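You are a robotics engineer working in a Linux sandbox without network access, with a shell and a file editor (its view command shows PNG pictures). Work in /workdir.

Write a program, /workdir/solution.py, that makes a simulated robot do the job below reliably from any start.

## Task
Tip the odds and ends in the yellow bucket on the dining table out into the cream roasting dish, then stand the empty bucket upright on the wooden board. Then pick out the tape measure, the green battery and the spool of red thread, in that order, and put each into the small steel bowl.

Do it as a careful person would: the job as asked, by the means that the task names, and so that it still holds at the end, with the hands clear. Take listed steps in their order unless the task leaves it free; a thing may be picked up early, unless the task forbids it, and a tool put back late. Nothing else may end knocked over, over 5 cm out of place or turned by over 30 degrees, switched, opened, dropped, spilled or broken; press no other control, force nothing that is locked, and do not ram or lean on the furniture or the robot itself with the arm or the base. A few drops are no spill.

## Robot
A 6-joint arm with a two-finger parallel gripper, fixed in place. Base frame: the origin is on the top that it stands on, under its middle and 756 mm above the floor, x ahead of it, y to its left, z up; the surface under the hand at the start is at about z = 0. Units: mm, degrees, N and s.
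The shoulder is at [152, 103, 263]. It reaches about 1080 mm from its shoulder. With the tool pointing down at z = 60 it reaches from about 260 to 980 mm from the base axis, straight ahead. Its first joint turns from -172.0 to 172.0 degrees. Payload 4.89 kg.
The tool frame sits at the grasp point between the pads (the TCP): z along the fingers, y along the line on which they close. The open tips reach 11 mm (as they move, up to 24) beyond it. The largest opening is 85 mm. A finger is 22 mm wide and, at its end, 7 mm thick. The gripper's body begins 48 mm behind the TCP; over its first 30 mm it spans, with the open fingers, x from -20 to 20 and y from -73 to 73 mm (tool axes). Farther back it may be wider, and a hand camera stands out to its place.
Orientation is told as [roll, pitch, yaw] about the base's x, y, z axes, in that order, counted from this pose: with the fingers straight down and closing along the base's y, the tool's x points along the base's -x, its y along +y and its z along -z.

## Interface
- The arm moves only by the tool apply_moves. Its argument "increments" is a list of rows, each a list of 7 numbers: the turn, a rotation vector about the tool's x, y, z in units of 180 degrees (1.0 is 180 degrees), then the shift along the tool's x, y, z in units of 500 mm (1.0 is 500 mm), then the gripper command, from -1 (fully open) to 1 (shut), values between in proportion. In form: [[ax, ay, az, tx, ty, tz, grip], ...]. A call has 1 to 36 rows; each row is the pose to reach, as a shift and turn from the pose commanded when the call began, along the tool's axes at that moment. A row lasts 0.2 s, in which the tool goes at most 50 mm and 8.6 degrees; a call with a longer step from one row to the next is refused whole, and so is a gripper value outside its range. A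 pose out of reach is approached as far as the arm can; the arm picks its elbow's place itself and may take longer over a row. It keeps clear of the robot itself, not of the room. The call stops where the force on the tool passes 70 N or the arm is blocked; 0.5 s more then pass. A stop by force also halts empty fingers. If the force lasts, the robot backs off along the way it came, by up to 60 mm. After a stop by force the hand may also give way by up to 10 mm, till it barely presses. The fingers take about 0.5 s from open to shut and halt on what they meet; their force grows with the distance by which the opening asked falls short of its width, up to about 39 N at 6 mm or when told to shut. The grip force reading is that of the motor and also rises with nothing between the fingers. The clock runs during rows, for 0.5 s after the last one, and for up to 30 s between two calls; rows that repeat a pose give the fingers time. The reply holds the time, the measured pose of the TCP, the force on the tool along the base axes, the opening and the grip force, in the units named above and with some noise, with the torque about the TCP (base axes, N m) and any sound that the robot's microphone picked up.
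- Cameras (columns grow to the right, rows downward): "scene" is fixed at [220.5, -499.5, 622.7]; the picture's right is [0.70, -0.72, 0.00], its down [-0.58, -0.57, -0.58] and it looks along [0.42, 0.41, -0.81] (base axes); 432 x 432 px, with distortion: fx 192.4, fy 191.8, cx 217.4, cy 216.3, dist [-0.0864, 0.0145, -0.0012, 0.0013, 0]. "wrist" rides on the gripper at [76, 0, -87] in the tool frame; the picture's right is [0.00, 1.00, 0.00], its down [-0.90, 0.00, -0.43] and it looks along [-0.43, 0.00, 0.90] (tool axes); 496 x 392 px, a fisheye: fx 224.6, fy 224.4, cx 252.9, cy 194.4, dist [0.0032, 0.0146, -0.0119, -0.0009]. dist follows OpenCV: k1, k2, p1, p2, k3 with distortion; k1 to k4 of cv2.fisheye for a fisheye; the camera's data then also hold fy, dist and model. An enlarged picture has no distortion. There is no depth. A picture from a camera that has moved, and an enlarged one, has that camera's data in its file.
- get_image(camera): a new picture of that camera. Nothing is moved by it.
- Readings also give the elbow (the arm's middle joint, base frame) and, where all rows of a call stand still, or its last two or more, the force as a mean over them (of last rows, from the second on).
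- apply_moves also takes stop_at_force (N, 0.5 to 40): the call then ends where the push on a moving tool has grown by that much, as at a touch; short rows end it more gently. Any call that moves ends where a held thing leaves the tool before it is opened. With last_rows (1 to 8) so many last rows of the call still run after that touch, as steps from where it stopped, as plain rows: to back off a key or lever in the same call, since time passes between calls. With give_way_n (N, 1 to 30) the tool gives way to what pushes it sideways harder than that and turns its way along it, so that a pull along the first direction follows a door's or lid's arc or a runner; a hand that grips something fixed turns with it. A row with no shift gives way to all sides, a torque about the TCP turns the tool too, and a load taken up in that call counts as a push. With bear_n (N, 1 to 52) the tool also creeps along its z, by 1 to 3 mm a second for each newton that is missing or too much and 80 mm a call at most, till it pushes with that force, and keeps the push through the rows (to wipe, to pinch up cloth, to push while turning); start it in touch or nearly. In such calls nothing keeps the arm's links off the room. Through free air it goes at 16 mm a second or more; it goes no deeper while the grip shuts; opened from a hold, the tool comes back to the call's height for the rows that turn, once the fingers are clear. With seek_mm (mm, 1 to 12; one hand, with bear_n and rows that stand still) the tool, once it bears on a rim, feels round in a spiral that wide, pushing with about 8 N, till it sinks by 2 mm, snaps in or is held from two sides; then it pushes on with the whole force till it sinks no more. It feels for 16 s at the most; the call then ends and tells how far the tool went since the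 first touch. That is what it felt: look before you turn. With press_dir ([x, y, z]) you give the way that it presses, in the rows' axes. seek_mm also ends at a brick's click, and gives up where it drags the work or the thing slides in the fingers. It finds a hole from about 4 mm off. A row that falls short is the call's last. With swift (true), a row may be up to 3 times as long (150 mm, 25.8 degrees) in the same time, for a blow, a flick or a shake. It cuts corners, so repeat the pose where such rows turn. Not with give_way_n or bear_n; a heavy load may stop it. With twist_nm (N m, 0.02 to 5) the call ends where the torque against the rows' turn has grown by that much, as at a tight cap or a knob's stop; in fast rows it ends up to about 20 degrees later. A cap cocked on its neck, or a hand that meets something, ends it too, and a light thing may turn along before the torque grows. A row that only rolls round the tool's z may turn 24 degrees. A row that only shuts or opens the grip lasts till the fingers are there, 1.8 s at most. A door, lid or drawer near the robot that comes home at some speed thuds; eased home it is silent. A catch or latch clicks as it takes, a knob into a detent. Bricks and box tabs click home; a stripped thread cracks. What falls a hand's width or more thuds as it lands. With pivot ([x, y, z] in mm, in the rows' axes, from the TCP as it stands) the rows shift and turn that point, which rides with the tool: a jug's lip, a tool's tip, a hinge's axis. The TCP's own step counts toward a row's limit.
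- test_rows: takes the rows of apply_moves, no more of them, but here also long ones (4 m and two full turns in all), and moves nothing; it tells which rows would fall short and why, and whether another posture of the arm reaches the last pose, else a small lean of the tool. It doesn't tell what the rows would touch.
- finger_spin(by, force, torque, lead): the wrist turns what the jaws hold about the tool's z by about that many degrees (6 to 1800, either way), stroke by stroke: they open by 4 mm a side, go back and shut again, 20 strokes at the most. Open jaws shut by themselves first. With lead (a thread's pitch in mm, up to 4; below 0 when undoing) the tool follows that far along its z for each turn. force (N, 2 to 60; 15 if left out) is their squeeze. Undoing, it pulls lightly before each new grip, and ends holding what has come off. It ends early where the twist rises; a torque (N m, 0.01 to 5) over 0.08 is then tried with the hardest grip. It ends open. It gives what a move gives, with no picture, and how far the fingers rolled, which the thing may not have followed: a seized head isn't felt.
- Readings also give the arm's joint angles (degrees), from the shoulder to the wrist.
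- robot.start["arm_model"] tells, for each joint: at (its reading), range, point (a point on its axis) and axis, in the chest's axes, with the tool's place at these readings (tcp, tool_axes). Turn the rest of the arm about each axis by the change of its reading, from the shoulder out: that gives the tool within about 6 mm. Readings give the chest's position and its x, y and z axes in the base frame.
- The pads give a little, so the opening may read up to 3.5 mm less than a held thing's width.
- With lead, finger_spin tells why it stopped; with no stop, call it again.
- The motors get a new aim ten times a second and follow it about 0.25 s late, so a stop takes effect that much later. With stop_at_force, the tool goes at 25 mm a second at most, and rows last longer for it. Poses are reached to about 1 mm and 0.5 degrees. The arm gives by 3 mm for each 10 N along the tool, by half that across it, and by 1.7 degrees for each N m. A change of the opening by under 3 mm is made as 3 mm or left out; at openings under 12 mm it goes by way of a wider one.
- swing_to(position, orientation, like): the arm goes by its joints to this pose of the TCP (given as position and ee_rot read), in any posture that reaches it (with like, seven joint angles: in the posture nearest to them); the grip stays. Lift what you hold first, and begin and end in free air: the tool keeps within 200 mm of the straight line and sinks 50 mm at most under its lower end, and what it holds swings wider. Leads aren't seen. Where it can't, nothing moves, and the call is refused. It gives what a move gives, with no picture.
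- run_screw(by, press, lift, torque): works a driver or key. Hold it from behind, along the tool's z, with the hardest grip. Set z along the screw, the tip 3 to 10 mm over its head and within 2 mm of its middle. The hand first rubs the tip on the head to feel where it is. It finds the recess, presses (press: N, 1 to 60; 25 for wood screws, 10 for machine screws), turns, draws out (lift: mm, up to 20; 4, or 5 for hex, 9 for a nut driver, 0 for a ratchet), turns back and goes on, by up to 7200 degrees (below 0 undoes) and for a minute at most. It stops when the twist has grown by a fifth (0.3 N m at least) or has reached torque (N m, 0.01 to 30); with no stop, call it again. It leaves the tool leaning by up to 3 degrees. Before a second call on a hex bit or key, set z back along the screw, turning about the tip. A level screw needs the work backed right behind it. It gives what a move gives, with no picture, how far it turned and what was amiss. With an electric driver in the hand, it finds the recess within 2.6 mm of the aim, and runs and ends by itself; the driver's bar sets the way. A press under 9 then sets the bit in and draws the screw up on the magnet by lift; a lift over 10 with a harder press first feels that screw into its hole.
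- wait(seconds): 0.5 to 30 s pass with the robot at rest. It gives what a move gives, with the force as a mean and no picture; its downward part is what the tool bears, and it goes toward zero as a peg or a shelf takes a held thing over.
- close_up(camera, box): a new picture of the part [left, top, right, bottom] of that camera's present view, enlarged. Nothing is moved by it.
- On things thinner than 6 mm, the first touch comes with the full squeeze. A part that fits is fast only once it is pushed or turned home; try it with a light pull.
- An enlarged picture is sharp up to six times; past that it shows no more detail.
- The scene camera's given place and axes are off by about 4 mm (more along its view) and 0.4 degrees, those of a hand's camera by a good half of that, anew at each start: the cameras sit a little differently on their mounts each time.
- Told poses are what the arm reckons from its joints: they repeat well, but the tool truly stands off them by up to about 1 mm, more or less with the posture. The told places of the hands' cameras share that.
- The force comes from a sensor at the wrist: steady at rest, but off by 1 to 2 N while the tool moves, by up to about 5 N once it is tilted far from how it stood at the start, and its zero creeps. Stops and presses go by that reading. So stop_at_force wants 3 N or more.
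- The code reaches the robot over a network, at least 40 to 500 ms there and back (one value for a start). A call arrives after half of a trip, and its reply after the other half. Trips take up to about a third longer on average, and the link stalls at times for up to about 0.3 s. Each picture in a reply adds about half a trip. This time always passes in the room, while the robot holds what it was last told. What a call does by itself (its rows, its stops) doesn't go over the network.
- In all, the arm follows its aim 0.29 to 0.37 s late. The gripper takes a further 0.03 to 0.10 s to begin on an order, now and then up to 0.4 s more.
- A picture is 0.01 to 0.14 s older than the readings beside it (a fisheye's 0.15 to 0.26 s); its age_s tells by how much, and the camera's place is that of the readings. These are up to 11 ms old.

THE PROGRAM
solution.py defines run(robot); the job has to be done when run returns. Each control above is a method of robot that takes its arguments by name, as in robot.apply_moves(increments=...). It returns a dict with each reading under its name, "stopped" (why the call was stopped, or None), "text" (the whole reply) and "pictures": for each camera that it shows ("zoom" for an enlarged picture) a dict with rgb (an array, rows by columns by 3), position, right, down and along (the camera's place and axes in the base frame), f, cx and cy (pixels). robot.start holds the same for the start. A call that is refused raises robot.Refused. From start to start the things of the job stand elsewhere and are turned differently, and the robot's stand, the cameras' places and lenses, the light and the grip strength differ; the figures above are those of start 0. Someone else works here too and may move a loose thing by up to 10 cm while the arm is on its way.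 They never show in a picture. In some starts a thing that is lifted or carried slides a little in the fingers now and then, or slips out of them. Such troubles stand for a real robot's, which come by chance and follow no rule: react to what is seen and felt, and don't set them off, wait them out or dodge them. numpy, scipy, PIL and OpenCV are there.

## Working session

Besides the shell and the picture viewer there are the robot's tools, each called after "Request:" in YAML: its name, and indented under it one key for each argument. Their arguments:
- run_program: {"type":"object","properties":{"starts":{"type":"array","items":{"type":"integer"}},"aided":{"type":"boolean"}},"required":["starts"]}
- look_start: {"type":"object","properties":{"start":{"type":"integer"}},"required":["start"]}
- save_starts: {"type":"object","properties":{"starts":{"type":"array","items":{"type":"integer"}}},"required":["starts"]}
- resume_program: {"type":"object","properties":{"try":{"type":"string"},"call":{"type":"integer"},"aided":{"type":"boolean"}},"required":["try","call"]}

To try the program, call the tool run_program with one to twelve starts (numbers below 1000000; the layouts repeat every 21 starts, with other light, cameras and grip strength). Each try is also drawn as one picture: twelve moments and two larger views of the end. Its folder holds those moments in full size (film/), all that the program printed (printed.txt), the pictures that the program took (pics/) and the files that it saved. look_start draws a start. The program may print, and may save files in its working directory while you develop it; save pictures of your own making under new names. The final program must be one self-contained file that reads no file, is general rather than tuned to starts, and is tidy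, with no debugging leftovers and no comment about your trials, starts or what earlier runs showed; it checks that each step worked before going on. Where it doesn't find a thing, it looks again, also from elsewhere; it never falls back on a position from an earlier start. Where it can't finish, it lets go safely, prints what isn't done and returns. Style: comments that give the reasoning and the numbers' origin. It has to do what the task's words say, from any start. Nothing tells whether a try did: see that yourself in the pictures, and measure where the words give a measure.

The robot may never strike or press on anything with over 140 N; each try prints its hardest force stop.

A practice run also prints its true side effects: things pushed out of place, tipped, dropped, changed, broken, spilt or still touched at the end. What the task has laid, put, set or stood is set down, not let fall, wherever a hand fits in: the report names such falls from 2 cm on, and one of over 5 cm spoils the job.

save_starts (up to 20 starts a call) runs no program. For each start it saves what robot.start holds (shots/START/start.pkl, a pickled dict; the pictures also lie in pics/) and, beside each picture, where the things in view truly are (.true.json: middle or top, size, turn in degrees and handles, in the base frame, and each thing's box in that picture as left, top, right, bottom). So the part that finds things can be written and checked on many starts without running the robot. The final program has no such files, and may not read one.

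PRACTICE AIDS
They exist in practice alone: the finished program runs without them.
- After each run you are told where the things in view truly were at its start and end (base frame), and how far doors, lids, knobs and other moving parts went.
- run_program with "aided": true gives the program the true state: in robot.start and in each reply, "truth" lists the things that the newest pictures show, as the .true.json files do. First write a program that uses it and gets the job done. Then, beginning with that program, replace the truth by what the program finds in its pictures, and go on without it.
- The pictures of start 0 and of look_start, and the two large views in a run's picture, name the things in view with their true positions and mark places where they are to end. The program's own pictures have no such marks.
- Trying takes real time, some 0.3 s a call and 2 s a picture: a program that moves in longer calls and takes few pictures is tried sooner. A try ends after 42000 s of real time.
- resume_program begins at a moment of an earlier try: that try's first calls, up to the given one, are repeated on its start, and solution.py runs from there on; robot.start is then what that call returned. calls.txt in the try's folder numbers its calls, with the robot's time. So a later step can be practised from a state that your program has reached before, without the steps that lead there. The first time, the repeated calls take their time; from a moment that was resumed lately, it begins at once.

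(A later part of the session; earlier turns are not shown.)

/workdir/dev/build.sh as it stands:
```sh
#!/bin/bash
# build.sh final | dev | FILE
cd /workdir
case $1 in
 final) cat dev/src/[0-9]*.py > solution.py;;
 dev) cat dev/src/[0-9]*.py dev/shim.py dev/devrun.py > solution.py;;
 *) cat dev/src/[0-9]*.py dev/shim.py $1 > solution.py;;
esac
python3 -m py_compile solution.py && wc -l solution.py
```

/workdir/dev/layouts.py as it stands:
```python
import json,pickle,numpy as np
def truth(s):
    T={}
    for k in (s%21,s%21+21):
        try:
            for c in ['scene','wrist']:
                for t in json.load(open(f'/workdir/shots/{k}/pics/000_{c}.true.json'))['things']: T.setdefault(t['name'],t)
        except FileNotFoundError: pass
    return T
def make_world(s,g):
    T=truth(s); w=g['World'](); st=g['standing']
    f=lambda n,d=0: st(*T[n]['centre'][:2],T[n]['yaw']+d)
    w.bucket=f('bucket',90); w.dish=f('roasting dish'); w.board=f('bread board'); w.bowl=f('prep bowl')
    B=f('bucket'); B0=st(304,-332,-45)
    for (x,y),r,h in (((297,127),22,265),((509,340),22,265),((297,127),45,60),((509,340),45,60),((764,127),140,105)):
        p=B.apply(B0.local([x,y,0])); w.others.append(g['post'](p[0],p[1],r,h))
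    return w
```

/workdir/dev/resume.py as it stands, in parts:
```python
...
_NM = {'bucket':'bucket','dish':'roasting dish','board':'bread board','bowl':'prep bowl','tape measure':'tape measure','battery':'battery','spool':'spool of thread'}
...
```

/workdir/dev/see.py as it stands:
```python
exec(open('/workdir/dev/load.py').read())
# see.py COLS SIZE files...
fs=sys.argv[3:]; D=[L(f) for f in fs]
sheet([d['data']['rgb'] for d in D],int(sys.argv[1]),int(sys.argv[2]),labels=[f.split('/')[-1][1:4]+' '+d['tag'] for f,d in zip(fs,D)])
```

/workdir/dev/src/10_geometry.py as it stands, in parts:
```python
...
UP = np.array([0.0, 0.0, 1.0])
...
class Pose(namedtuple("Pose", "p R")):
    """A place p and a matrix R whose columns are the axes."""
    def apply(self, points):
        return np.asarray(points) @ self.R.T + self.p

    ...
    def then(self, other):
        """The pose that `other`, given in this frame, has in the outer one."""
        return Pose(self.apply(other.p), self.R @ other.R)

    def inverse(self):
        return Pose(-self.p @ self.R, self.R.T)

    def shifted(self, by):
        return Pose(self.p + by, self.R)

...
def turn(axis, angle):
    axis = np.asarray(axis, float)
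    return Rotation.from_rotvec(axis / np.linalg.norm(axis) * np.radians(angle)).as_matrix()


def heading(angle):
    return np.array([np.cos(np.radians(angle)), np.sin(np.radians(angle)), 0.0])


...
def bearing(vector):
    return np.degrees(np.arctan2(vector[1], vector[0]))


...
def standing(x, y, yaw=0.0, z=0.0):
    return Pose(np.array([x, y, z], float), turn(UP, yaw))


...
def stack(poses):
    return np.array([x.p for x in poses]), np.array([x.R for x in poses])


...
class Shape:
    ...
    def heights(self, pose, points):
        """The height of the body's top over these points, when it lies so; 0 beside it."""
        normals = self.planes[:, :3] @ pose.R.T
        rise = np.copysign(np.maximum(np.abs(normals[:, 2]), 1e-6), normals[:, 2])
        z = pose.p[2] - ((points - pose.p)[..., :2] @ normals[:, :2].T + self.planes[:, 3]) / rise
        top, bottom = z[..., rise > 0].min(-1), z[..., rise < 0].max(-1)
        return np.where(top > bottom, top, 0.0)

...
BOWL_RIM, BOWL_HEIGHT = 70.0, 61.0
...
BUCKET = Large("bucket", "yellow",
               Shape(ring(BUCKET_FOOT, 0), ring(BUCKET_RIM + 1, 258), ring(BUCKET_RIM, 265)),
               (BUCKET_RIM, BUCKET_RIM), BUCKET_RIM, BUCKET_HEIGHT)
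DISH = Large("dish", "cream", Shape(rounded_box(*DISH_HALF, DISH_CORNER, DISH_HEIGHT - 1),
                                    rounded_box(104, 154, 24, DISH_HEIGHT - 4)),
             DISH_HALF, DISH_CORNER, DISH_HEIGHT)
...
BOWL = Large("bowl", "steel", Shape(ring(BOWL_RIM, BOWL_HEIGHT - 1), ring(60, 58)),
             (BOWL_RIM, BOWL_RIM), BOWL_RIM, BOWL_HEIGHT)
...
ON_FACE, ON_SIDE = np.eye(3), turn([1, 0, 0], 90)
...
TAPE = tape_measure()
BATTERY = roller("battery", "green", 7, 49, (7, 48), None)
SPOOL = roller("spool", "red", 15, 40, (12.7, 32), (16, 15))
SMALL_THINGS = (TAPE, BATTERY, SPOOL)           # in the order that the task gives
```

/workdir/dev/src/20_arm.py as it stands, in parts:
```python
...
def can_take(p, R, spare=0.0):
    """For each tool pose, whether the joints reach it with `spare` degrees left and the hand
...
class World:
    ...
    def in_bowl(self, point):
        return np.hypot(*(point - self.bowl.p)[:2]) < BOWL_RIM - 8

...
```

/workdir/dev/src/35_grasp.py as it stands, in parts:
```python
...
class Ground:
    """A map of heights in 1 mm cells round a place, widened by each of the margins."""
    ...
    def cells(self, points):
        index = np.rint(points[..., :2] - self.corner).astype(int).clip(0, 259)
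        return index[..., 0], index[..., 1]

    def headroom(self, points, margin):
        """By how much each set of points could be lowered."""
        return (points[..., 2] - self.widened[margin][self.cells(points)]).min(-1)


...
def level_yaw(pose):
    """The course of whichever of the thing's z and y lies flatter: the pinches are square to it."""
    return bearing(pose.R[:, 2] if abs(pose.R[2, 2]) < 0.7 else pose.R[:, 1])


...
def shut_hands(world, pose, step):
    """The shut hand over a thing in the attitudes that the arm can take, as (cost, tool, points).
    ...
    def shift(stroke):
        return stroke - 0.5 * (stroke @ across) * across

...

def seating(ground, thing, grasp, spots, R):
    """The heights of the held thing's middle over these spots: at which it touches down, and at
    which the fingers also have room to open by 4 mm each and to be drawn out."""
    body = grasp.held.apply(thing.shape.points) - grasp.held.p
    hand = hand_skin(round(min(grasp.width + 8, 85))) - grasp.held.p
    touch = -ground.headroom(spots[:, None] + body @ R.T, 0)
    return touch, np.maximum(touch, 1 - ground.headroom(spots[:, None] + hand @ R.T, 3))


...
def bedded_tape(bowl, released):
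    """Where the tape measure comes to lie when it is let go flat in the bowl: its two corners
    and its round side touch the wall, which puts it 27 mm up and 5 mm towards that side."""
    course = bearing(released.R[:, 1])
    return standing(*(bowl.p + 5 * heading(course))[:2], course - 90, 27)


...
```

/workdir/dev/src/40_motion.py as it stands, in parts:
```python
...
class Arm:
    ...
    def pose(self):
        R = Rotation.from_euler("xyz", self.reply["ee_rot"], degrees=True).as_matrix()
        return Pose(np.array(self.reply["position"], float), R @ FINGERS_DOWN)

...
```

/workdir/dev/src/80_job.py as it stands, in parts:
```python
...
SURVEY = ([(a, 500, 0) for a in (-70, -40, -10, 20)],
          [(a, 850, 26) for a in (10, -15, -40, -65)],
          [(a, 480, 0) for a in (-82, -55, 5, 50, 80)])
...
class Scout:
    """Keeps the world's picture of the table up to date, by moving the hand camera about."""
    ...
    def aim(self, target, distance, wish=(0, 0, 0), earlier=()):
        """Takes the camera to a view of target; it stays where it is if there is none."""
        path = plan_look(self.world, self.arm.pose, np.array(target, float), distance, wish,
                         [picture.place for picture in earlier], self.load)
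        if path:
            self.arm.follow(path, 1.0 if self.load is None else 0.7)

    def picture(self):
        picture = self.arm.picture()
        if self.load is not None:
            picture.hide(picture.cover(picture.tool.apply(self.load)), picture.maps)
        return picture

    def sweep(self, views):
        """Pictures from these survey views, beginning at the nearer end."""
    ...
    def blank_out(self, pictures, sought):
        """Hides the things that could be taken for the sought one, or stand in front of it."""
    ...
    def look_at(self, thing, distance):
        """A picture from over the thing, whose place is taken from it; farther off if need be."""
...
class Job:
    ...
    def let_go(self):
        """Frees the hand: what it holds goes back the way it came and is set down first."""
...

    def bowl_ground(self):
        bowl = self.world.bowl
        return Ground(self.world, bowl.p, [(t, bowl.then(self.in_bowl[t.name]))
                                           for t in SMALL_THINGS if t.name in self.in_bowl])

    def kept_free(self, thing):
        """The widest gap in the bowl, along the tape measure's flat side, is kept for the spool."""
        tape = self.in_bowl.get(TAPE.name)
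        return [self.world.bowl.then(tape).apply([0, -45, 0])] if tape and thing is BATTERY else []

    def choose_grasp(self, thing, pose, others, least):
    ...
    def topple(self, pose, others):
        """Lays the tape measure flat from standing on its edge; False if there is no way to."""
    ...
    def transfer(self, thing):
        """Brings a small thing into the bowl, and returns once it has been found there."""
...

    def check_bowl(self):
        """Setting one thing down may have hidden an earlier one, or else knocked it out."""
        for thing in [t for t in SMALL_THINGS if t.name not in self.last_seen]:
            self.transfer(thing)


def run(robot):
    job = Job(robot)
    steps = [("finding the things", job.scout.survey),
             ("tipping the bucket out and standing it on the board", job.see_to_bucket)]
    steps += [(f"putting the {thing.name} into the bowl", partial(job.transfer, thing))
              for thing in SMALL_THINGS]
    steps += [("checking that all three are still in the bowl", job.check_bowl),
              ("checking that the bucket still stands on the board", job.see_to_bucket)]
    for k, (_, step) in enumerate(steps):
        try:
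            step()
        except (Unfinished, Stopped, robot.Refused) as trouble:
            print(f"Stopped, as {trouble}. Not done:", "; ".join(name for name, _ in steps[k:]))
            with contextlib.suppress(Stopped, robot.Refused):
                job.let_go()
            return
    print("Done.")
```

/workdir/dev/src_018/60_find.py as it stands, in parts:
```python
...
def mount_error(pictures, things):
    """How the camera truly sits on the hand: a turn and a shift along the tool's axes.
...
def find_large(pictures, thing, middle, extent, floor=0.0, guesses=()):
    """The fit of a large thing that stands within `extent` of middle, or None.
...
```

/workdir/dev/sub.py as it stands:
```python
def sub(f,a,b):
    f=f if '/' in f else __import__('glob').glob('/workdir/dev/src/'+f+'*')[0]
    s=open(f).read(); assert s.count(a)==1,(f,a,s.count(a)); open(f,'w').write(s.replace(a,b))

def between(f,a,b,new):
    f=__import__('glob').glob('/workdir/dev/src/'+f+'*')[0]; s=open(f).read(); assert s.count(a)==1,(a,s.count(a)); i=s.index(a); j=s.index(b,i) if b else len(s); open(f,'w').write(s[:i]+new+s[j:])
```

```bash
cd /workdir && python3 - <<'E'
import glob
from PIL import Image, ImageDraw
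d='runs/030_start5007/pics/'
z=sorted(glob.glob(d+'*zoom*.png')); print([x[-12:-9] for x in z])
names=['186_zoom','189_zoom','205_wrist','214_wrist','227_wrist','230_zoom']
M=Image.new('RGB',(420*3,340*2))
for k,n in enumerate(names):
    im=Image.open(d+n+'.png').convert('RGB'); im.thumbnail((420,340)) if 'wrist' in n else None
    if 'zoom' in n: im=im.resize((340,340))
    ImageDraw.Draw(im).text((4,4),n,fill='yellow'); M.paste(im,(420*(k%3),340*(k//3)))
M.save('dev/m.png')
E
cat dev/src/65_small.py | sed -n 1,143p
```

```text
['088', '091', '111', '115', '143', '146', '156', '159', '186', '189', '198', '201', '230', '233']
# ---------------------------------------------------------------- finding the small things

def likeness(pictures, thing, p, R):
    """How well the thing's paint lies on its colours, for each of the poses (p, R).

    Gives three solid angles: that which lands on the right colour less that which lands on
    others (greatest where the thing just fills its patch), that which can be told, and all.
    """
    sums = np.zeros((3, len(p)))
    for colour, points, normals in thing.paint:
        places = p[:, None] + points @ R.transpose(0, 2, 1)
        for picture in pictures:
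            view = (picture.place - p)[:, None] @ R - points
            angle = np.sum(normals * view, -1).clip(0) / np.sum(view * view, -1) ** 1.5
            if thing.flange:
                share = (np.copysign(thing.flange[0], view[..., 2]) - points[:, 2]) / view[..., 2]
                passing = points[:, :2] + share[..., None] * view[..., :2]
                angle *= np.linalg.norm(passing, axis=-1) > thing.flange[1]
            values = np.full(angle.shape, np.nan)
            values[angle > 0] = picture.sample(colour, places[angle > 0])
            sums += np.nansum([angle * (2 * values - 1), angle * ~np.isnan(values), angle], axis=2)
    return sums


def settle(pictures, thing, pose, spread, floor=None):
    """Seeks the best pose near this one by drawing poses and closing in on the best of them.

    `spread` is the first draw's, in degrees about and mm along the base's axes. No part of
    the thing may be more than 5 mm (the error of the camera's place) below the floor.
    """
    draws = np.random.default_rng(0)
    middle, scatter = np.zeros(6), np.diag(np.array(spread) * np.repeat([np.pi / 180, 1], 3))
    for _ in range(12):
        moves = middle + draws.standard_normal((80, 6)) @ scatter
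        R = Rotation.from_rotvec(moves[:, :3]).as_matrix() @ pose.R
        if floor is not None:
            height = pose.p[2] + moves[:, 5] + (R[:, 2] @ thing.shape.corners.T).min(1) - floor
            moves[:, 5] += height.clip(-5, thing.perch) - height
        best = moves[np.argsort(-likeness(pictures, thing, pose.p + moves[:, 3:], R)[0])[:14]]
        # The scatter is taken about the old middle, so that it stays wide while that still moves.
        spans, ways = np.linalg.eigh((best - middle).T @ (best - middle) / len(best))
        middle, scatter = best.mean(0), (ways * np.sqrt(spans.clip(0))).T
    return nudged(pose, middle)


def marked_spots(pictures, thing, middle, extent):
    """Places within `extent` of middle where the thing's own colour shows, the clearest first."""
    spots, height = [], 25.0                    # a lying thing has its colour about this high
    for picture in pictures:
        marked = (np.nan_to_num(picture.maps[thing.mark]) > 0.5).astype(np.uint8)
        _, _, stats, centres = cv2.connectedComponentsWithStats(marked)
        for pixels, ray in zip(stats[1:, cv2.CC_STAT_AREA], picture.rays(centres[1:])):
            length = (height - picture.place[2]) / min(ray[2], -0.1)
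            spot, area = picture.place + length * ray, pixels * (length / picture.focal[0]) ** 2
            if np.hypot(*(spot - middle)[:2]) < extent and 40 < area < 5000:
                spots.append(spot)
    # Sightings from several views outvote a single one.
    spots.sort(key=lambda s: -np.nansum([p.sample(thing.mark, s + ring(9, 0, 8))
                                         for p in pictures]))
    return [s for k, s in enumerate(spots) if all(np.linalg.norm(s - t) > 25 for t in spots[:k])]


def judge(pictures, thing, pose):
    """The fit at this pose. A patch of the colour that reaches well beyond it is something else."""
    gain, told, whole = likeness(pictures, thing, *stack([pose]))[:, 0] + 1e-9
    around = []
    for picture in pictures:
        points, normals = thing.shape.outline(pose.local(picture.place))
        around += [picture.sample(thing.mark, pose.apply(points + out * normals))
                   for out in (7, 20)]
    return Fit(pose, 0.5 + 0.5 * gain / told - 1.5 * np.nan_to_num(around).mean(), told / whole)


def fit_small(pictures, thing, spot, floor):
    """The thing's pose near spot: flat on the floor, unless a free pose is clearly better."""
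    def gains(poses):
        return likeness(pictures, thing, *stack(poses))[0]

    offsets = np.array([[x, y, 0] for x in range(-18, 19, 9) for y in range(-18, 19, 9)])
    flat = []
    for rest in thing.rests:
        height = floor - (thing.shape.corners @ rest[2]).min()
        yaws = range(0, 360, 30) if thing.name == TAPE.name else (-30, 0, 30)
        seeds = [Pose(np.r_[spot[:2], height] + by, turn(UP, yaw) @ rest)
                 for yaw in yaws for by in offsets]
        flat.append(settle(pictures, thing, seeds[gains(seeds).argmax()], (0, 0, 15, 6, 6, 0)))
    free = []
    for k in np.argsort(-gains(flat))[:3]:
        lifted = [flat[k].shifted(UP * z) for z in np.arange(0, thing.perch, 12)]
        seed = lifted[gains(lifted).argmax()]
        free.append(settle(pictures, thing, seed, (20, 20, 20, 6, 6, 10), floor))
    pose = (flat + free)[np.argmax(np.r_[gains(flat), 0.92 * gains(free)])]
    # Nothing here is under 14 mm thick, so a thing that seems half that high is on the floor.
    height = pose.apply(thing.shape.corners)[:, 2].min() - floor
    return judge(pictures, thing, pose)._replace(pose=pose.shifted(-UP * height * (height < 7)))


def confine(pictures, world, vessel):
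    """For a thing in the dish, hides the walls that may stand before it; for one on the open
    table, the dish's contents and the bowl's reflections."""
    for picture in pictures:
        if vessel is DISH:
            picture.hide(~picture.cover(world.mouth(DISH)), picture.maps)
        elif vessel is None:
            for hollow in (DISH, BOWL):
                picture.hide(picture.cover(world.mouth(hollow)), picture.maps)


def find_small(pictures, thing, world, vessel, middle, extent):
    """The best fit of a small thing in that vessel (None: outside them), however poor; or None."""
    confine(pictures, world, vessel)
    spots = marked_spots(pictures, thing, middle, extent)
    if vessel:
        fits = [fit_small(pictures, thing, s, world.floor_at(middle)) for s in spots[:3]]
    else:
        # Here it has nothing to lie on but the table, and nothing to hide behind. Two whole
        # views that agree on that height rule out the rug and the plants beyond the table's edge.
        fits = [fit_small(pictures, thing._replace(perch=4.0), s, world.floor_at(s))
                for s in [s for s in spots if world.may_lie_at(s)][:4]]
        fits = [f for f in fits if f.seen * len(pictures) > 1.5]
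    return max((f for f in fits if world.vessel_at(f.pose.p) is vessel),
               key=lambda f: (2 * f.match - 1) * f.seen, default=None)


def find_all_small(pictures, world, middle, extent):
    """The fits of the small things there, by name. Each may hide a part of a smaller one."""
    fits = {}
    for thing in (TAPE, SPOOL, BATTERY):
        fit = find_small(pictures, thing, world, world.vessel_at(middle), middle, extent)
        if fit and fit.match > 0.55:
            fits[thing.name] = fit
            for picture in pictures:
                covered = picture.cover(fit.pose.apply(1.05 * thing.shape.corners))
                for mark in (SPOOL.mark, BATTERY.mark):
                    picture.hide(covered & ~(picture.maps[mark] > 0.5), [mark])
    return fits


def convincing(fit):
    """The right thing matches to 0.8 or more, short of glints; a chance patch to about 0.5."""
    return fit is not None and fit.match > 0.65 and fit.seen > 0.25
```

View /workdir/dev/m.png

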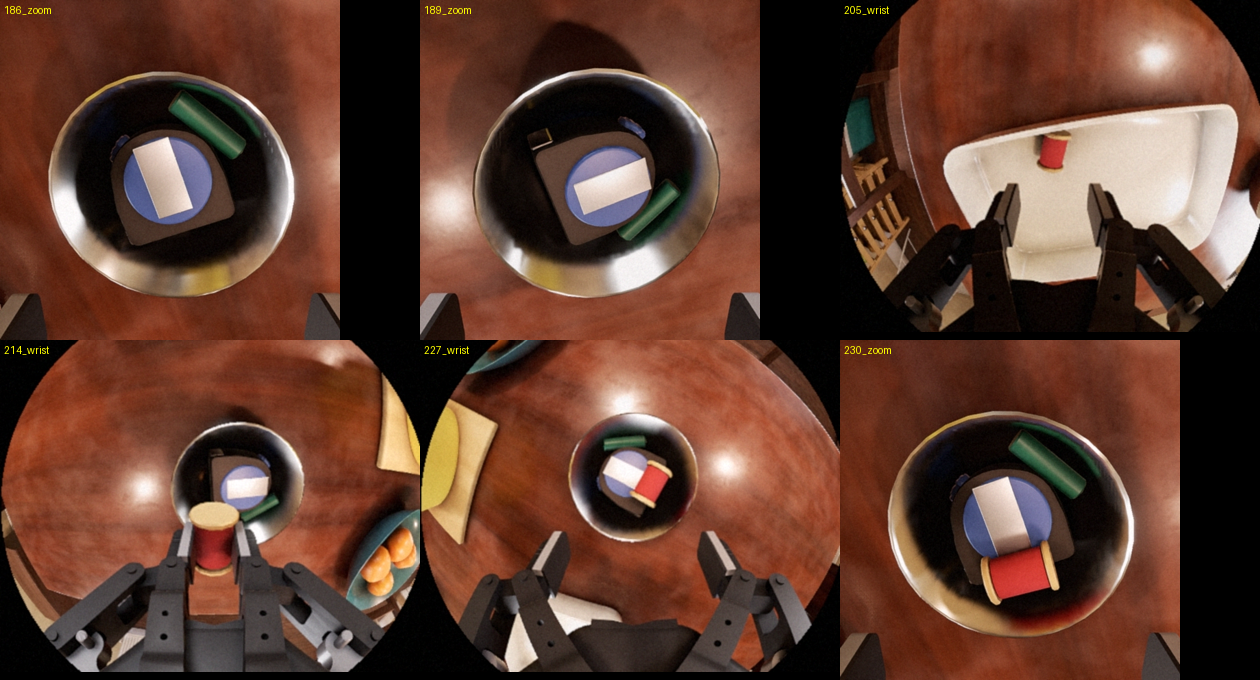

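```bash
cd /workdir && cp -r dev/src dev/src_030 && cp solution.py dev/solution_030.py && cat dev/sub.py && cat dev/t9.py && grep -n "topple" dev/*.py dev/src/*.py | grep -v solution_030 | cut -c1-170; grep -l "topple" runs/01[7-9]*/log.txt runs/02*/log.txt; for f in runs/02[0-9]*/log.txt runs/019*/log.txt; do echo $f $(grep ">> locate \['spool" $f | tail -1 | cut -c1-90); done
```

```text
def sub(f,a,b):
    f=f if '/' in f else __import__('glob').glob('/workdir/dev/src/'+f+'*')[0]
    s=open(f).read(); assert s.count(a)==1,(f,a,s.count(a)); open(f,'w').write(s.replace(a,b))

def between(f,a,b,new):
    f=__import__('glob').glob('/workdir/dev/src/'+f+'*')[0]; s=open(f).read(); assert s.count(a)==1,(a,s.count(a)); i=s.index(a); j=s.index(b,i) if b else len(s); open(f,'w').write(s[:i]+new+s[j:])
import pickle,glob,numpy as np,os,re,sys
for d in sorted(sum([glob.glob('runs/%s_start*'%p) for p in sys.argv[1:]],[])):
    log=open(d+'/log.txt').read().replace('np.float64','').split('\n')
    lastp=None; loc=None
    for i,l in enumerate(log):
        m=re.match(r'(\d+) close_up',l)
        if m: lastp=int(m.group(1))
        if ">> locate ['tape" in l: loc=l; 
        elif '>> locate' in l: loc=None
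        if loc and 'choose_grasp (' in l:
            ty=pickle.load(open(d+'/p%03d.pkl'%lastp,'rb'))['truth'].get('tape measure',{})
            y,t=map(int,re.search(r'yaw (-?\d+) tilt (\d+)',loc).groups())
            rest=log[i+1:i+30]; out=[]
            for r in rest:
                if 'locate' in r and '>>' in r: break
                if re.search(r'set_fingers<pick|shift<pick|go<place',r): out.append(re.search(r'gap ([\d.]+) ([\d.]+)',r).group(1)); f=re.search(r'gap ([\d.]+) ([\d.]+)',r).group(2) if 'set_f' in r else f
                if '!!' in r: out.append('!!'); break
            tk=[k for k in ty if 'turn' in k or 'yaw' in k]
            print(d[5:],'yaw',y,'tilt',t,'dy',(y-ty[tk[0]]+180)%360-180 if tk else ty,re.search(r"open.*\]",l).group(0),out,f)
dev/devrun.py:27:for _n in ('topple', 'drag', 'set_aside'): _wrap(Job, _n, lambda s, a, r: r)
dev/resume.py:27:for _n in ('topple', 'drag', 'set_aside'): _wrap(Job, _n, lambda s, a, r: r)
dev/t8.py:21:        pose=w.dish.then(Pose(np.array([rng.uniform(-66,66),rng.uniform(-116,116),z]),R)); p=plan_topple(w,Ground(w,pose.p,[]),pose)
dev/src/10_geometry.py:239:    # End to end it would topple out of line long before its diagonal lay between the pads.
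dev/src/35_grasp.py:92:    The spool topples from 37 degrees on and the tape measure from 25; 12 more make sure of it.
dev/src/35_grasp.py:221:def plan_topple(world, ground, pose):
dev/src/80_job.py:457:    def topple(self, pose, others):
dev/src/80_job.py:459:        arm, plan = self.arm, plan_topple(self.world, Ground(self.world, pose.p, others), pose)
dev/src/80_job.py:546:                        and self.topple(pose, others)):
runs/017_start8/log.txt
runs/019_start104/log.txt
runs/020_start3002/log.txt
runs/020_start3000/log.txt >> locate ['spool [967, -108, 50] yaw -66 tilt 52 err [1, -2, -5]', 'tape measure [925,
runs/020_start3001/log.txt >> locate ['spool [752, -292, 59] yaw 177 tilt 87 err [0, 3, 0]', 'tape measure [731, -2
runs/020_start3002/log.txt >> locate ['spool [981, -325, 45] yaw -4 tilt 91 err [15, -3, -11]', 'tape measure [927,
runs/020_start3003/log.txt >> locate ['spool [915, -106, 48] yaw 44 tilt 88 err [-1, -3, 4]', 'tape measure [888, -
runs/020_start3004/log.txt >> locate ['spool [991, -243, 43] yaw -29 tilt 73 err [3, 1, 0]', 'tape measure [1037, -
runs/020_start3005/log.txt >> locate ['spool [742, -220, 47] yaw -26 tilt 92 err [5, 1, 5]', 'tape measure [772, -1
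runs/020_start3006/log.txt >> locate ['spool [372, -155, 53] yaw 128 tilt 63 err [2, -2, 9]', 'tape measure [342, -
runs/020_start3007/log.txt >> locate ['spool [893, -269, 44] yaw 96 tilt 92 err [0, 0, 1]', 'tape measure [902, -31
runs/020_start3008/log.txt >> locate ['spool [871, -316, 57] yaw 56 tilt 50 err [-3, 3, 9]'] cpu 12.0
runs/020_start3009/log.txt >> locate ['spool [903, -216, 54] yaw 80 tilt 87 err [0, 1, 8]', 'tape measure [889, -26
runs/020_start3010/log.txt >> locate ['spool [945, -244, 60] yaw 47 tilt 53 err [1, 16, 11]'] cpu 12.9
runs/020_start3011/log.txt >> locate ['spool [838, -267, 49] yaw 65 tilt 98 err [-1, 2, 7]', 'tape measure [819, -3
runs/021_start3005/log.txt
runs/022_start3009/log.txt
runs/023_start14/log.txt
runs/024_start3005/log.txt
runs/025_start3009/log.txt
runs/026_start14/log.txt
runs/027_start3005/log.txt >> locate ['spool [752, -228, 53] yaw -112 tilt 99 err [-1, 2, 7]', 'tape measure [767,
runs/028_start3009/log.txt >> locate ['spool [857, -244, 59] yaw 177 tilt 78 err [0, 1, 0]', 'tape measure [889, -2
runs/029_start14/log.txt >> locate ['spool [975, -88, 53] yaw -13 tilt 75 err [0, 0, 0]', 'tape measure [965, -12
runs/019_start10/log.txt >> locate ['spool [962, -118, 51] yaw 56 tilt 80 err [0, -1, 0]', 'tape measure [996, -1
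runs/019_start101/log.txt >> locate ['spool [971, -298, 47] yaw -27 tilt 49 err [2, -1, 2]', 'tape measure [931, -
runs/019_start102/log.txt >> locate ['spool [965, -148, 55] yaw -79 tilt 67 err [3, 3, 10]', 'tape measure [925, -
runs/019_start103/log.txt >> locate ['spool [716, -280, 59] yaw 75 tilt 76 err [3, 2, 1]', 'tape measure [761, -29
runs/019_start104/log.txt >> locate ['spool [966, -292, 45] yaw -172 tilt 78 err [1, 1, -3]', 'tape measure [920,
runs/019_start2005/log.txt >> locate ['spool [988, -145, 54] yaw 154 tilt 76 err [1, -1, 1]', 'tape measure [995, -
runs/019_start2006/log.txt >> locate ['spool [988, -282, 56] yaw -22 tilt 84 err [1, 0, -2]', 'tape measure [1008,
runs/019_start2007/log.txt >> locate ['spool [755, -267, 62] yaw 73 tilt 88 err [1, 0, 1]', 'tape measure [801, -27
runs/019_start2008/log.txt >> locate ['spool [923, -194, 45] yaw 129 tilt 107 err [2, 0, -1]', 'tape measure [970,
runs/019_start25/log.txt >> locate ['spool [937, -322, 43] yaw 174 tilt 73 err [2, 1, 2]', 'tape measure [892, -3
```

```bash
cd /workdir && python3 - <<'E'
exec(open('dev/sub.py').read())
between('35','def plan_topple(','def seating(','''def plan_push(world, ground, pose, strokes):
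    """The shut hand's pose at the start of the best free stroke, and that stroke; or None.

    Each stroke is a cost and the places from and to which the front of the fingertips goes.
    """
    options = []
    for cost, tool, hand in shut_hands(world, pose, 90):
        for extra, first, last in strokes:
            way = heading(bearing(last - first))
            places = np.linspace(first, last, 8) - (hand[hand[:, 2] < 15] @ way).max() * way
            if (ground.headroom(places[:, None] + hand, 4).min() > 1
                    and can_take(*stack([tool.shifted(x) for x in places[[0, -1]]])).all()):
                options.append((cost + extra, tool.shifted(places[0]), last - first))
    return min(options, key=lambda o: o[0])[1:] if options else None


def plan_topple(world, ground, pose):
    """The push that lays the tape measure flat when it stands on its edge, or None.

    The push is 7 mm under its top, which is just over the dish's rim. The fingers start 7 mm
    clear of its face, and go well past the 28 mm, its own thickness, after which it falls.
    No wall may stand where it lands.
    """
    top, strokes = np.r_[pose.p[:2], TAPE.shape.heights(pose, pose.p) - 7], []
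    for way in (heading(level_yaw(pose)), -heading(level_yaw(pose))):
        landing = ground.widened[8][ground.cells(top + np.arange(20, 66, 5)[:, None] * way)]
        if landing.max() < 50:
            strokes.append((landing.mean(), top - 23 * way, top + 39 * way))
    return plan_push(world, ground, pose, strokes)


def plan_roll_off(world, ground, pose, tape):
    """The push that gets the spool off the top of the tape measure into the gap, or None.

    The fingers start 6 mm behind it and as low as they can, and stop when it is over the gap.
    """
    gap = tape.apply(TAPE_GAP)
    way, body = heading(bearing(gap - pose.p)), pose.apply(SPOOL.shape.corners)
    behind, bottom = ((body - pose.p) @ way).min() * way, body[:, 2].min()
    return plan_push(world, ground, pose,
                     [(up, np.r_[pose.p[:2], bottom + up] + behind - 6 * way,
                       np.r_[gap[:2], bottom + up] + behind) for up in (7, 12, 17)])


''')
sub('10','''SMALL_THINGS = (TAPE''','''# With the tape measure flat in the bowl, the widest gap is along its flat side, 33 to 57 mm out.
TAPE_GAP = np.array([0.0, -45.0, 0.0])
SMALL_THINGS = (TAPE''')
sub('80','''        """The widest gap in the bowl, along the tape measure's flat side, is kept for the spool."""
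        tape = self.in_bowl.get(TAPE.name)
        return [self.world.bowl.then(tape).apply([0, -45, 0])] if tape and thing is BATTERY else []
''','''        """The widest gap in the bowl is kept for the spool."""
        tape = self.in_bowl.get(TAPE.name)
        return [self.world.bowl.then(tape).apply(TAPE_GAP)] if tape and thing is BATTERY else []
''')
sub('80','''    def topple(self, pose, others):
        """Lays the tape measure flat from standing on its edge; False if there is no way to."""
        arm, plan = self.arm, plan_topple(self.world, Ground(self.world, pose.p, others), pose)
        if plan:
''','''    def push(self, plan):
        """Makes a planned level stroke with the shut fingers; False if there is no plan."""
        arm = self.arm
        if plan:
''')
sub('80','''                        and self.topple(pose, others)):''','''                        and self.push(plan_topple(world, Ground(world, pose.p, others), pose))):''')
sub('80','''    def bowl_ground(self):
        bowl = self.world.bowl
        return Ground(self.world, bowl.p, [(t, bowl.then(self.in_bowl[t.name]))
                                           for t in SMALL_THINGS if t.name in self.in_bowl])
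''','''    def bowl_ground(self):
        """The bowl with what lies in it before the spool does."""
        bowl = self.world.bowl
        return Ground(self.world, bowl.p, [(t, bowl.then(self.in_bowl[t.name]))
                                           for t in (TAPE, BATTERY) if t.name in self.in_bowl])
''')
sub('80','''    def check_bowl(self):''','''    def bed_spool(self):
        """On top of the tape measure the spool stands half out of the bowl, so it is rolled off."""
        world = self.world
        for _ in range(2):
            tape, spool = (world.bowl.then(self.in_bowl[t.name]) for t in (TAPE, SPOOL))
            # Reflections in the wall can make it seem 10 mm too high, but not over the tape.
            if spool.p[2] < BOWL_HEIGHT - 7 or TAPE.shape.heights(tape, spool.p) == 0:
                return
            try:
                if not self.push(plan_roll_off(world, self.bowl_ground(), spool, tape)):
                    return
            except Stopped as trouble:
                print("Trying again:", trouble)
                self.let_go()
            self.transfer(SPOOL)

    def check_bowl(self):''')
sub('80','''    steps += [("checking that all three are still in the bowl", job.check_bowl),''','''    steps += [("getting the spool down below the bowl's rim", job.bed_spool),
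              ("checking that all three are still in the bowl", job.check_bowl),''')
for f in ('dev/devrun.py','dev/resume.py'):
    sub(f,"('topple', 'drag', 'set_aside')","('push', 'drag', 'set_aside', 'bed_spool')")
E
awk 'length>100' dev/src/*.py; cat dev/t8.py | head -30; for r in 020_start3001 028_start3009; do grep -n "locate\|release" runs/$r/log.txt | tail -4 | cut -c1-260; tail -3 runs/$r/calls.txt; done; grep -n "topple" -B3 -A6 runs/020_start3002/log.txt | cut -c1-200 | head -40
```

```text
exec(open('/workdir/dev/load.py').read())
exec(open('/workdir/dev/layouts.py').read())
import multiprocessing as mp
def one(s):
    rng=np.random.default_rng(s); w=make_world(s,globals()); w.bucket=standing(*w.board.apply(plan_bucket_spot(w))[:2],0,16)
    J=Job.__new__(Job); J.world=w; o=[]
    tp=bedded_tape(standing(0,0),standing(0,0,rng.uniform(0,360)))
    J.in_bowl={TAPE.name:tp}
    pose=w.dish.then(Pose(np.array([0,0,12.]),turn(UP,rng.uniform(0,360))@ON_SIDE))
    g=J.choose_grasp(BATTERY,pose,[],2); c,T=plan_release(w,J.bowl_ground(),BATTERY,g,J.kept_free(BATTERY)); B=w.bowl.inverse().then(T.then(g.held)); J.in_bowl[BATTERY.name]=B
    o.append('B a%4.0f r%2.0f z%2.0f'%(wrap(bearing(B.p)-tp.yaw+90),np.hypot(*B.p[:2]),B.p[2]))
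    for k in range(3):
        pose=w.dish.then(standing(rng.uniform(-70,70),rng.uniform(-115,115),0,25)); t=time.time()
        if k: pose=Pose(pose.p-5*UP,turn(UP,rng.uniform(0,360))@ON_SIDE)
        g=J.choose_grasp(SPOOL,pose,[],2)
        if not g: o.append('NONE'); continue
        G=J.bowl_ground(); c,T=plan_release(w,G,SPOOL,g,[]); P=T.then(g.held); L=w.bowl.inverse().then(P)
        o.append('w%d t%3.0f o%4.1f a%4.0f r%2.0f z%2.0f f%2.0f R%2.0f'%(g.width,tilt_of(P),np.sign(P.R[2,2])*P.R[:,2]@heading(bearing(P.p-w.bowl.p)),wrap(bearing(L.p)-tp.yaw+90),apart(P,w.bowl),P.p[2],G.headroom(P.apply(SPOOL.shape.points),0),rolled_height(G,SPOOL,P.p[None]*[1,1,0],P.R)[0]))
    for k in range(0):
        R=turn(UP,rng.uniform(0,360))@TAPE.rests[rng.integers(1,5)]; z=5-(TAPE.shape.corners@R[2]).min()
        pose=w.dish.then(Pose(np.array([rng.uniform(-66,66),rng.uniform(-116,116),z]),R)); p=plan_topple(w,Ground(w,pose.p,[]),pose)
        o.append('N' if not p else 'T')
    return '%2d '%s+' | '.join(o)+' %.0fs'%(time.time()-t)
with mp.Pool(2) as pool: print('\n'.join(pool.map(one,range(21))))
167:179 close_up  close_up<locate<g<transfer
168:181 t 355.4 follow<aim<locate<g<transfer rows 11 p [752.3, -343.1, 162.1] F [-0.5, 0.8, -1.4] gap 84.8 0.0
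169:182 close_up  close_up<locate<g<transfer
173:  >> locate ['spool [752, -292, 59] yaw 177 tilt 87 err [0, 3, 0]', 'tape measure [731, -271, 47] yaw 62 tilt 111 err [-22, 15, 19]', 'battery [780, -299, 49] yaw -134 tilt 111 err [-6, 5, 5]'] cpu 7.5
183 363.1 s test_rows
184 367.6 s apply_moves
185 368.0 s get_image
183:180 close_up  close_up<locate<g<transfer
184:182 t 505.3 follow<aim<locate<g<transfer rows 19 p [886.8, -273.0, 171.2] F [0.6, 0.8, -0.5] gap 85.1 0.0
185:183 close_up  close_up<locate<g<transfer
189:  >> locate ['spool [857, -244, 59] yaw 177 tilt 78 err [0, 1, 0]', 'tape measure [889, -261, 27] yaw 148 tilt 0 err [1, -2, 0]', 'battery [860, -235, 44] yaw -23 tilt 37 err [12, 6, 13]'] cpu 6.0
267 500.8 s test_rows
268 505.3 s apply_moves
269 505.4 s close_up
56-  find_small spool ([527.0, -409.0, 25.0], np.float64(0.94), np.float64(0.98))
57-  find_small battery ([634.0, -460.0, 12.0], np.float64(0.97), np.float64(0.96))
58-  >> locate ['tape measure [619, -402, 40] yaw 90 tilt 90 err [1, -2, 1]', 'battery [634, -460, 12] yaw 28 tilt 90 err [2, -1, 0]', 'spool [527, -409, 25] yaw 46 tilt 0 err [1, 0, 0]'] cpu 6.2
59:75 t 144.3 follow<go<topple<g<transfer rows 11 p [594.1, -377.7, 159.9] F [-1.1, 0.3, -0.6] gap 0.0 26.3
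60:77 t 148.1 feel<topple<g<transfer rows 15 p [593.9, -377.7, 89.8] F [-0.3, -0.1, -0.9] gap 0.0 25.8
61:79 t 151.6 feel<topple<g<transfer rows 14 p [639.4, -421.0, 90.1] F [-0.9, 0.6, -0.5] gap 0.0 26.0
62:81 t 154.0 follow<shift<topple<g<transfer rows 8 p [638.9, -421.2, 160.6] F [-0.9, 0.8, -0.6] gap 0.0 26.2
63:  >> topple True cpu 0.4
64-83 t 158.5 follow<aim<look_at<views_into_dish<likely_spots<locate<g<transfer rows 18 p [609.8, -513.1, 223.9] F [-1.6, -0.1, -0.2] gap 84.8 0.1
65-84 get_image  look_at<views_into_dish<likely_spots<locate<g<transfer
66-  >> sight (np.float64(0.3), 'dish [640, -477, 0] yaw 51 tilt 0 err [2, -1]') cpu 0.1
67-86 t 163.4 follow<aim<locate<g<transfer rows 19 p [637.2, -451.6, 164.1] F [-0.9, -0.7, -0.6] gap 84.8 0.0
68-87 close_up  close_up<locate<g<transfer
69-89 t 168.2 follow<aim<locate<g<transfer rows 19 p [707.6, -445.1, 157.2] F [-0.8, -1.1, -1.8] gap 84.8 0.0
```

```bash
cd /workdir && python3 - <<'E'
exec(open('dev/sub.py').read())
sub('80','''        """The bowl with what lies in it before the spool does."""
''','')
sub('80','for t in (TAPE, BATTERY) if t.name in self.in_bowl])','for t in SMALL_THINGS if t.name in self.in_bowl])')
sub('80','''            tape, spool = (world.bowl.then(self.in_bowl[t.name]) for t in (TAPE, SPOOL))
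''','''            tape, battery, spool = (world.bowl.then(self.in_bowl[t.name]) for t in SMALL_THINGS)
''')
sub('80','''            try:
                if not self.push(plan_roll_off(world, self.bowl_ground(), spool, tape)):
''','''            ground = Ground(world, spool.p, [(TAPE, tape), (BATTERY, battery)])
            try:
                if not self.push(plan_roll_off(world, ground, spool, tape)):
''')
E
OMP_NUM_THREADS=1 python3 dev/t9.py 020 | cut -c1-70; python3 - <<'E'
import pickle
print(pickle.load(open('/workdir/runs/020_start3001/p182.pkl','rb'))['truth']['tape measure'])
E
grep -n "locate \['tape\|locate \['battery\|  release" runs/020_start3001/log.txt runs/028_start3009/log.txt | cut -c1-220
```

```text
020_start3000 yaw 90 tilt 0 dy -179.0 open 85 width 70 lean 8 z 28.4',
020_start3001 yaw -98 tilt 0 dy 94.0 open 82 width 70 lean 0 z 28.5', 
020_start3002 yaw 114 tilt 0 dy -176.0 open 85 width 70 lean 0 z 33.5'
020_start3003 yaw 44 tilt 0 dy 177.0 open 85 width 70 lean 0 z 28.5', 
020_start3003 yaw 46 tilt 0 dy 179.0 open 85 width 70 lean 0 z 28.5', 
020_start3004 yaw 170 tilt 0 dy 4.0 open 82 width 70 lean 8 z 29.3', [
020_start3005 yaw -94 tilt 0 dy 168.0 open 83 width 66 lean 0 z 29.5',
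020_start3006 yaw 179 tilt 0 dy -179.0 open 85 width 70 lean 0 z 28.5'
020_start3007 yaw -151 tilt 0 dy 0.0 open 85 width 70 lean 0 z 32.0', 
020_start3008 yaw -10 tilt 0 dy 179.0 open 82 width 70 lean 8 z 31.9',
020_start3009 yaw 89 tilt 0 dy -177.0 open 82 width 66 lean 0 z 29.5',
020_start3010 yaw 59 tilt 0 dy -178.0 open 85 width 70 lean 0 z 28.5',
020_start3011 yaw 39 tilt 0 dy -179.0 open 83 width 66 lean 0 z 29.5',
{'name': 'tape measure', 'centre': [753.0, -286.0, 28.0], 'size': [72.0, 32.0, 67.0], 'yaw': 155.0, 'tilt': 90, 'foot_top_z': [5.0, 51.0]}
runs/020_start3001/log.txt:60:  >> locate ['tape measure [610, -521, 21] yaw -98 tilt 0 err [1, 2, 0]', 'battery [549, -525, 22] yaw 20 tilt 115 err [2, 4, -4]', 'spool [562, -490, 20] yaw -48 tilt 90 err [-1, 2, 0]'] cp
runs/020_start3001/log.txt:69:  release cost 34 tcp z 42.1 lean 26 thing r 0 z 30 tilt 26 room 38
runs/020_start3001/log.txt:76:  release cost 34 tcp z 42.1 lean 26 thing r 0 z 30 tilt 26 room 36
runs/020_start3001/log.txt:95:  >> locate ['tape measure [753, -282, 27] yaw -124 tilt 0 err [4, 2, -2]'] cpu 5.0
runs/020_start3001/log.txt:106:  >> locate ['battery [548, -522, 23] yaw 10 tilt 62 err [1, 7, -3]', 'spool [564, -489, 20] yaw 135 tilt 90 err [1, 3, 0]'] cpu 1.7
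runs/020_start3001/log.txt:115:  release cost 51 tcp z 68.3 lean 0 thing r 33 z 51 tilt 70 room 51
runs/020_start3001/log.txt:134:  >> locate ['battery [779, -298, 48] yaw 108 tilt 107 err [-7, 6, 4]', 'tape measure [756, -282, 27] yaw -132 tilt 0 err [4, 4, -1]'] cpu 6.1
runs/020_start3001/log.txt:154:  release cost 104 tcp z 68.3 lean 0 thing r 33 z 55 tilt 90 room 29
runs/028_start3009/log.txt:26:  >> locate ['tape measure [573, -432, 21] yaw 87 tilt 0 err [0, 0, 0]', 'battery [562, -347, 15] yaw 83 tilt 96 err [-1, -2, 3]', 'spool [569, -372, 20] yaw 88 tilt 90 err [1, 8, 0]'] cpu 5
runs/028_start3009/log.txt:35:  release cost 30 tcp z 38.4 lean 0 thing r 0 z 30 tilt 0 room 39
runs/028_start3009/log.txt:54:  >> locate ['tape measure [889, -260, 27] yaw 158 tilt 0 err [2, -1, 0]'] cpu 5.2
runs/028_start3009/log.txt:66:  >> locate ['battery [563, -345, 12] yaw 75 tilt 90 err [0, 0, 0]', 'spool [566, -384, 20] yaw -97 tilt 90 err [0, 0, 0]'] cpu 1.6
runs/028_start3009/log.txt:85:  >> locate ['battery [562, -344, 12] yaw 70 tilt 90 err [-1, 1, 0]', 'spool [577, -398, 20] yaw -96 tilt 90 err [0, -1, 0]'] cpu 1.4
runs/028_start3009/log.txt:103:  >> locate ['battery [572, -346, 12] yaw 73 tilt 90 err [0, 1, 0]', 'spool [577, -398, 20] yaw -97 tilt 90 err [0, -1, 0]'] cpu 1.3
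runs/028_start3009/log.txt:121:  >> locate ['battery [612, -360, 12] yaw 72 tilt 90 err [0, 0, 0]', 'spool [577, -397, 20] yaw 83 tilt 90 err [0, 0, 0]'] cpu 1.8
runs/028_start3009/log.txt:130:  release cost 47 tcp z 65.5 lean 0 thing r 39 z 47 tilt 90 room 73
runs/028_start3009/log.txt:149:  >> locate ['battery [849, -237, 28] yaw -19 tilt 89 err [1, 4, -3]', 'tape measure [889, -259, 27] yaw 159 tilt 0 err [1, 0, 0]'] cpu 4.7
runs/028_start3009/log.txt:170:  release cost 109 tcp z 70.3 lean 0 thing r 33 z 57 tilt 90 room 76
```

```bash
cd /workdir && cat dev/resume.py > dev/resume2.py && cat >> dev/resume2.py <<'E'
def _survey2(s):
    w = s.world; s.arm.shift(UP * 150); pics = list(s.sweep(SURVEY[0])); T = s.arm.robot.truth
    g = lambda n: T[n]['centre'][:2]
    w.bucket = standing(*g('bucket'), 0, 16); w.board = standing(*g('bucket'), 45); w.bowl = standing(*g('prep bowl'))
    w.dish = find_large(pics, DISH, np.r_[g('roasting dish'), 0], 100).pose
    for swing in (-90, 90):
        s.aim(w.dish.p, 330, (0, 0, swing)); pics.append(s.picture())
    s.blank_out(pics, DISH); s.arm.mount = mount_error(pics, [(DISH, w.dish), (BUCKET, w.bucket)])
    s.look_at(BOWL, 230)
Scout.survey = _survey2
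_tr = Job.transfer
def _transfer(s, thing):
    w, T = s.world, s.arm.robot.truth
    if thing.name not in s.in_bowl:
        t = T[_NM[thing.name]]
        if thing is TAPE:
            yaw = min(((750, -282, -124), (887, -259, 158), (900, -243, 47)), key=lambda o: np.hypot(o[0] - w.bowl.p[0], o[1] - w.bowl.p[1]))[2]
            pose = bedded_tape(w.bowl, standing(0, 0, yaw))
        else:
            pose = Pose(np.array(t['centre']), turn(UP, t['yaw'] + 90) @ ON_SIDE)
        s.in_bowl[thing.name] = w.bowl.inverse().then(pose)
        if thing is TAPE: return
    _tr(s, thing)
Job.transfer = _transfer
E
dev/build.sh dev/resume2.py
```

```text
2354 solution.py
```

Request:
resume_program:
  try: "030_start5007"
  call: 196
  aided: true

```text
start 5007: the program ran to its end; ended at 405 s after 2 calls; force stops 0; side effects: none; picture: runs/031_start5007/film.png
truly, at the start (base frame, mm): bucket middle [304.0, -332.0, 133.0], turned -45.0 degrees; roasting dish middle [663.0, -522.0, 30.0], turned -31.0 degrees; bread board middle [523.0, -71.0, 8.0], turned 45.0 degrees; tape measure middle [332.0, -304.0, 37.0], turned -45.0 degrees; prep bowl middle [900.0, -243.0, 30.0], turned 113.0 degrees; battery middle [255.0, -325.0, 11.0], turned -45.0 degrees; spool of thread middle [304.0, -389.0, 24.0], turned -45.0 degrees
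truly, at the end (base frame, mm): bucket middle [518.0, -65.0, 149.0], turned 70.0 degrees; roasting dish middle [662.0, -522.0, 30.0], turned -31.0 degrees; bread board middle [523.0, -71.0, 8.0], turned 45.0 degrees; tape measure middle [895.0, -242.0, 28.0], turned -133.0 degrees; prep bowl middle [900.0, -243.0, 30.0], turned 113.0 degrees; battery middle [901.0, -200.0, 29.0], turned -99.0 degrees; spool of thread middle [915.0, -255.0, 61.0], turned 134.0 degrees; bucket handle middle [643.0, -110.0, 254.0], turned to 93.0 degrees (shut 93.0, open -93.0); orange middle [805.0, 77.0, 38.0]; orange middle [733.0, 103.0, 34.0]; fruit bowl middle [764.0, 128.0, 31.0], turned -45.0 degrees
truly, parts that move: bucket handle turns from 93 (shut) to -93 (open) degrees: 93 at the start, 66.4 to 93 on the way, 93 at the end
Stopped, as would fall short: row 9, 10 (row 9: joint 3 at its end (1 is at the shoulder); short by 13.0 mm and 0.0 degrees; no clear posture reaches the last pose from here; it does with the tool turned by [-4.0, -14.0, -2.0] degrees about the base axes). Not done: finding the things; tipping the bucket out and standing it on the board; putting the tape measure into the bowl; putting the battery into the bowl; putting the spool into the bowl; getting the spool down below the bowl's rim; checking that all three are still in the bowl; checking that the bucket still stands on the board
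```

Request:
resume_program:
  try: "020_start3001"
  call: 182
  aided: true

```text
start 3001: the program ran to its end; ended at 431 s after 46 calls; force stops 0; side effects: none; picture: runs/032_start3001/film.png
truly, at the start (base frame, mm): bucket middle [304.0, -332.0, 133.0], turned -45.0 degrees; roasting dish middle [587.0, -587.0, 30.0], turned -45.0 degrees; bread board middle [523.0, -71.0, 8.0], turned 45.0 degrees; tape measure middle [332.0, -304.0, 37.0], turned -45.0 degrees; prep bowl middle [752.0, -289.0, 30.0], turned -99.0 degrees; battery middle [255.0, -325.0, 11.0], turned -45.0 degrees; spool of thread middle [304.0, -389.0, 24.0], turned -45.0 degrees; bucket handle middle [210.0, -426.0, 238.0], turned to 93.0 degrees (shut 93.0, open -93.0)
truly, at the end (base frame, mm): bucket middle [516.0, -62.0, 149.0], turned 74.0 degrees; roasting dish middle [587.0, -587.0, 30.0], turned -45.0 degrees; bread board middle [523.0, -71.0, 8.0], turned 45.0 degrees; tape measure middle [753.0, -286.0, 28.0], turned 155.0 degrees; prep bowl middle [754.0, -293.0, 30.0], turned -98.0 degrees; battery middle [786.0, -304.0, 44.0], turned 86.0 degrees; spool of thread middle [752.0, -295.0, 59.0], turned -15.0 degrees; bucket handle middle [643.0, -98.0, 254.0], turned to 93.0 degrees (shut 93.0, open -93.0); orange middle [805.0, 77.0, 38.0]
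truly, parts that move: bucket handle turns from 93 (shut) to -93 (open) degrees: 93 at the start, 66.1 to 93 on the way, 93 at the end
Done.
```

```bash
cd /workdir && sed -i 's/s.arm.shift(UP \* 150); //' dev/resume2.py && grep -n ">>\|!!\|push" runs/032_start3001/log.txt | tail -12 | cut -c1-260; ls runs/032_start3001/*.pkl | tail -4; python3 dev/see.py 2 420 $(ls runs/032_start3001/*.pkl | tail -2)
```

```text
19:  >> sight (np.float64(1.5), 'bowl [754, -292, 0] yaw 0 tilt 0 err [0, 1]') cpu 0.0
22:  >> sight (np.float64(0.6), 'bowl [755, -291, 0] yaw 0 tilt 0 err [1, 2]') cpu 0.0
30:  >> locate ['battery [782, -301, 48] yaw 82 tilt 113 err [-4, 3, 4]', 'tape measure [730, -270, 48] yaw -33 tilt 66 err [-23, 16, 20]', 'spool [753, -293, 57] yaw 165 tilt 88 err [1, 2, -2]'] cpu 7.1
33:  >> sight (np.float64(0.3), 'bowl [755, -291, 0] yaw 0 tilt 0 err [1, 2]') cpu 0.0
41:  >> locate ['spool [753, -293, 57] yaw 167 tilt 90 err [1, 2, -2]', 'tape measure [730, -268, 46] yaw 111 tilt 113 err [-23, 18, 18]', 'battery [784, -301, 46] yaw -125 tilt 117 err [-2, 3, 2]'] cpu 7.1
42:  >> push False cpu 0.0
43:  >> bed_spool None cpu 0.4
runs/032_start3001/p037.pkl
runs/032_start3001/p040.pkl
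runs/032_start3001/p043.pkl
runs/032_start3001/p046.pkl
```

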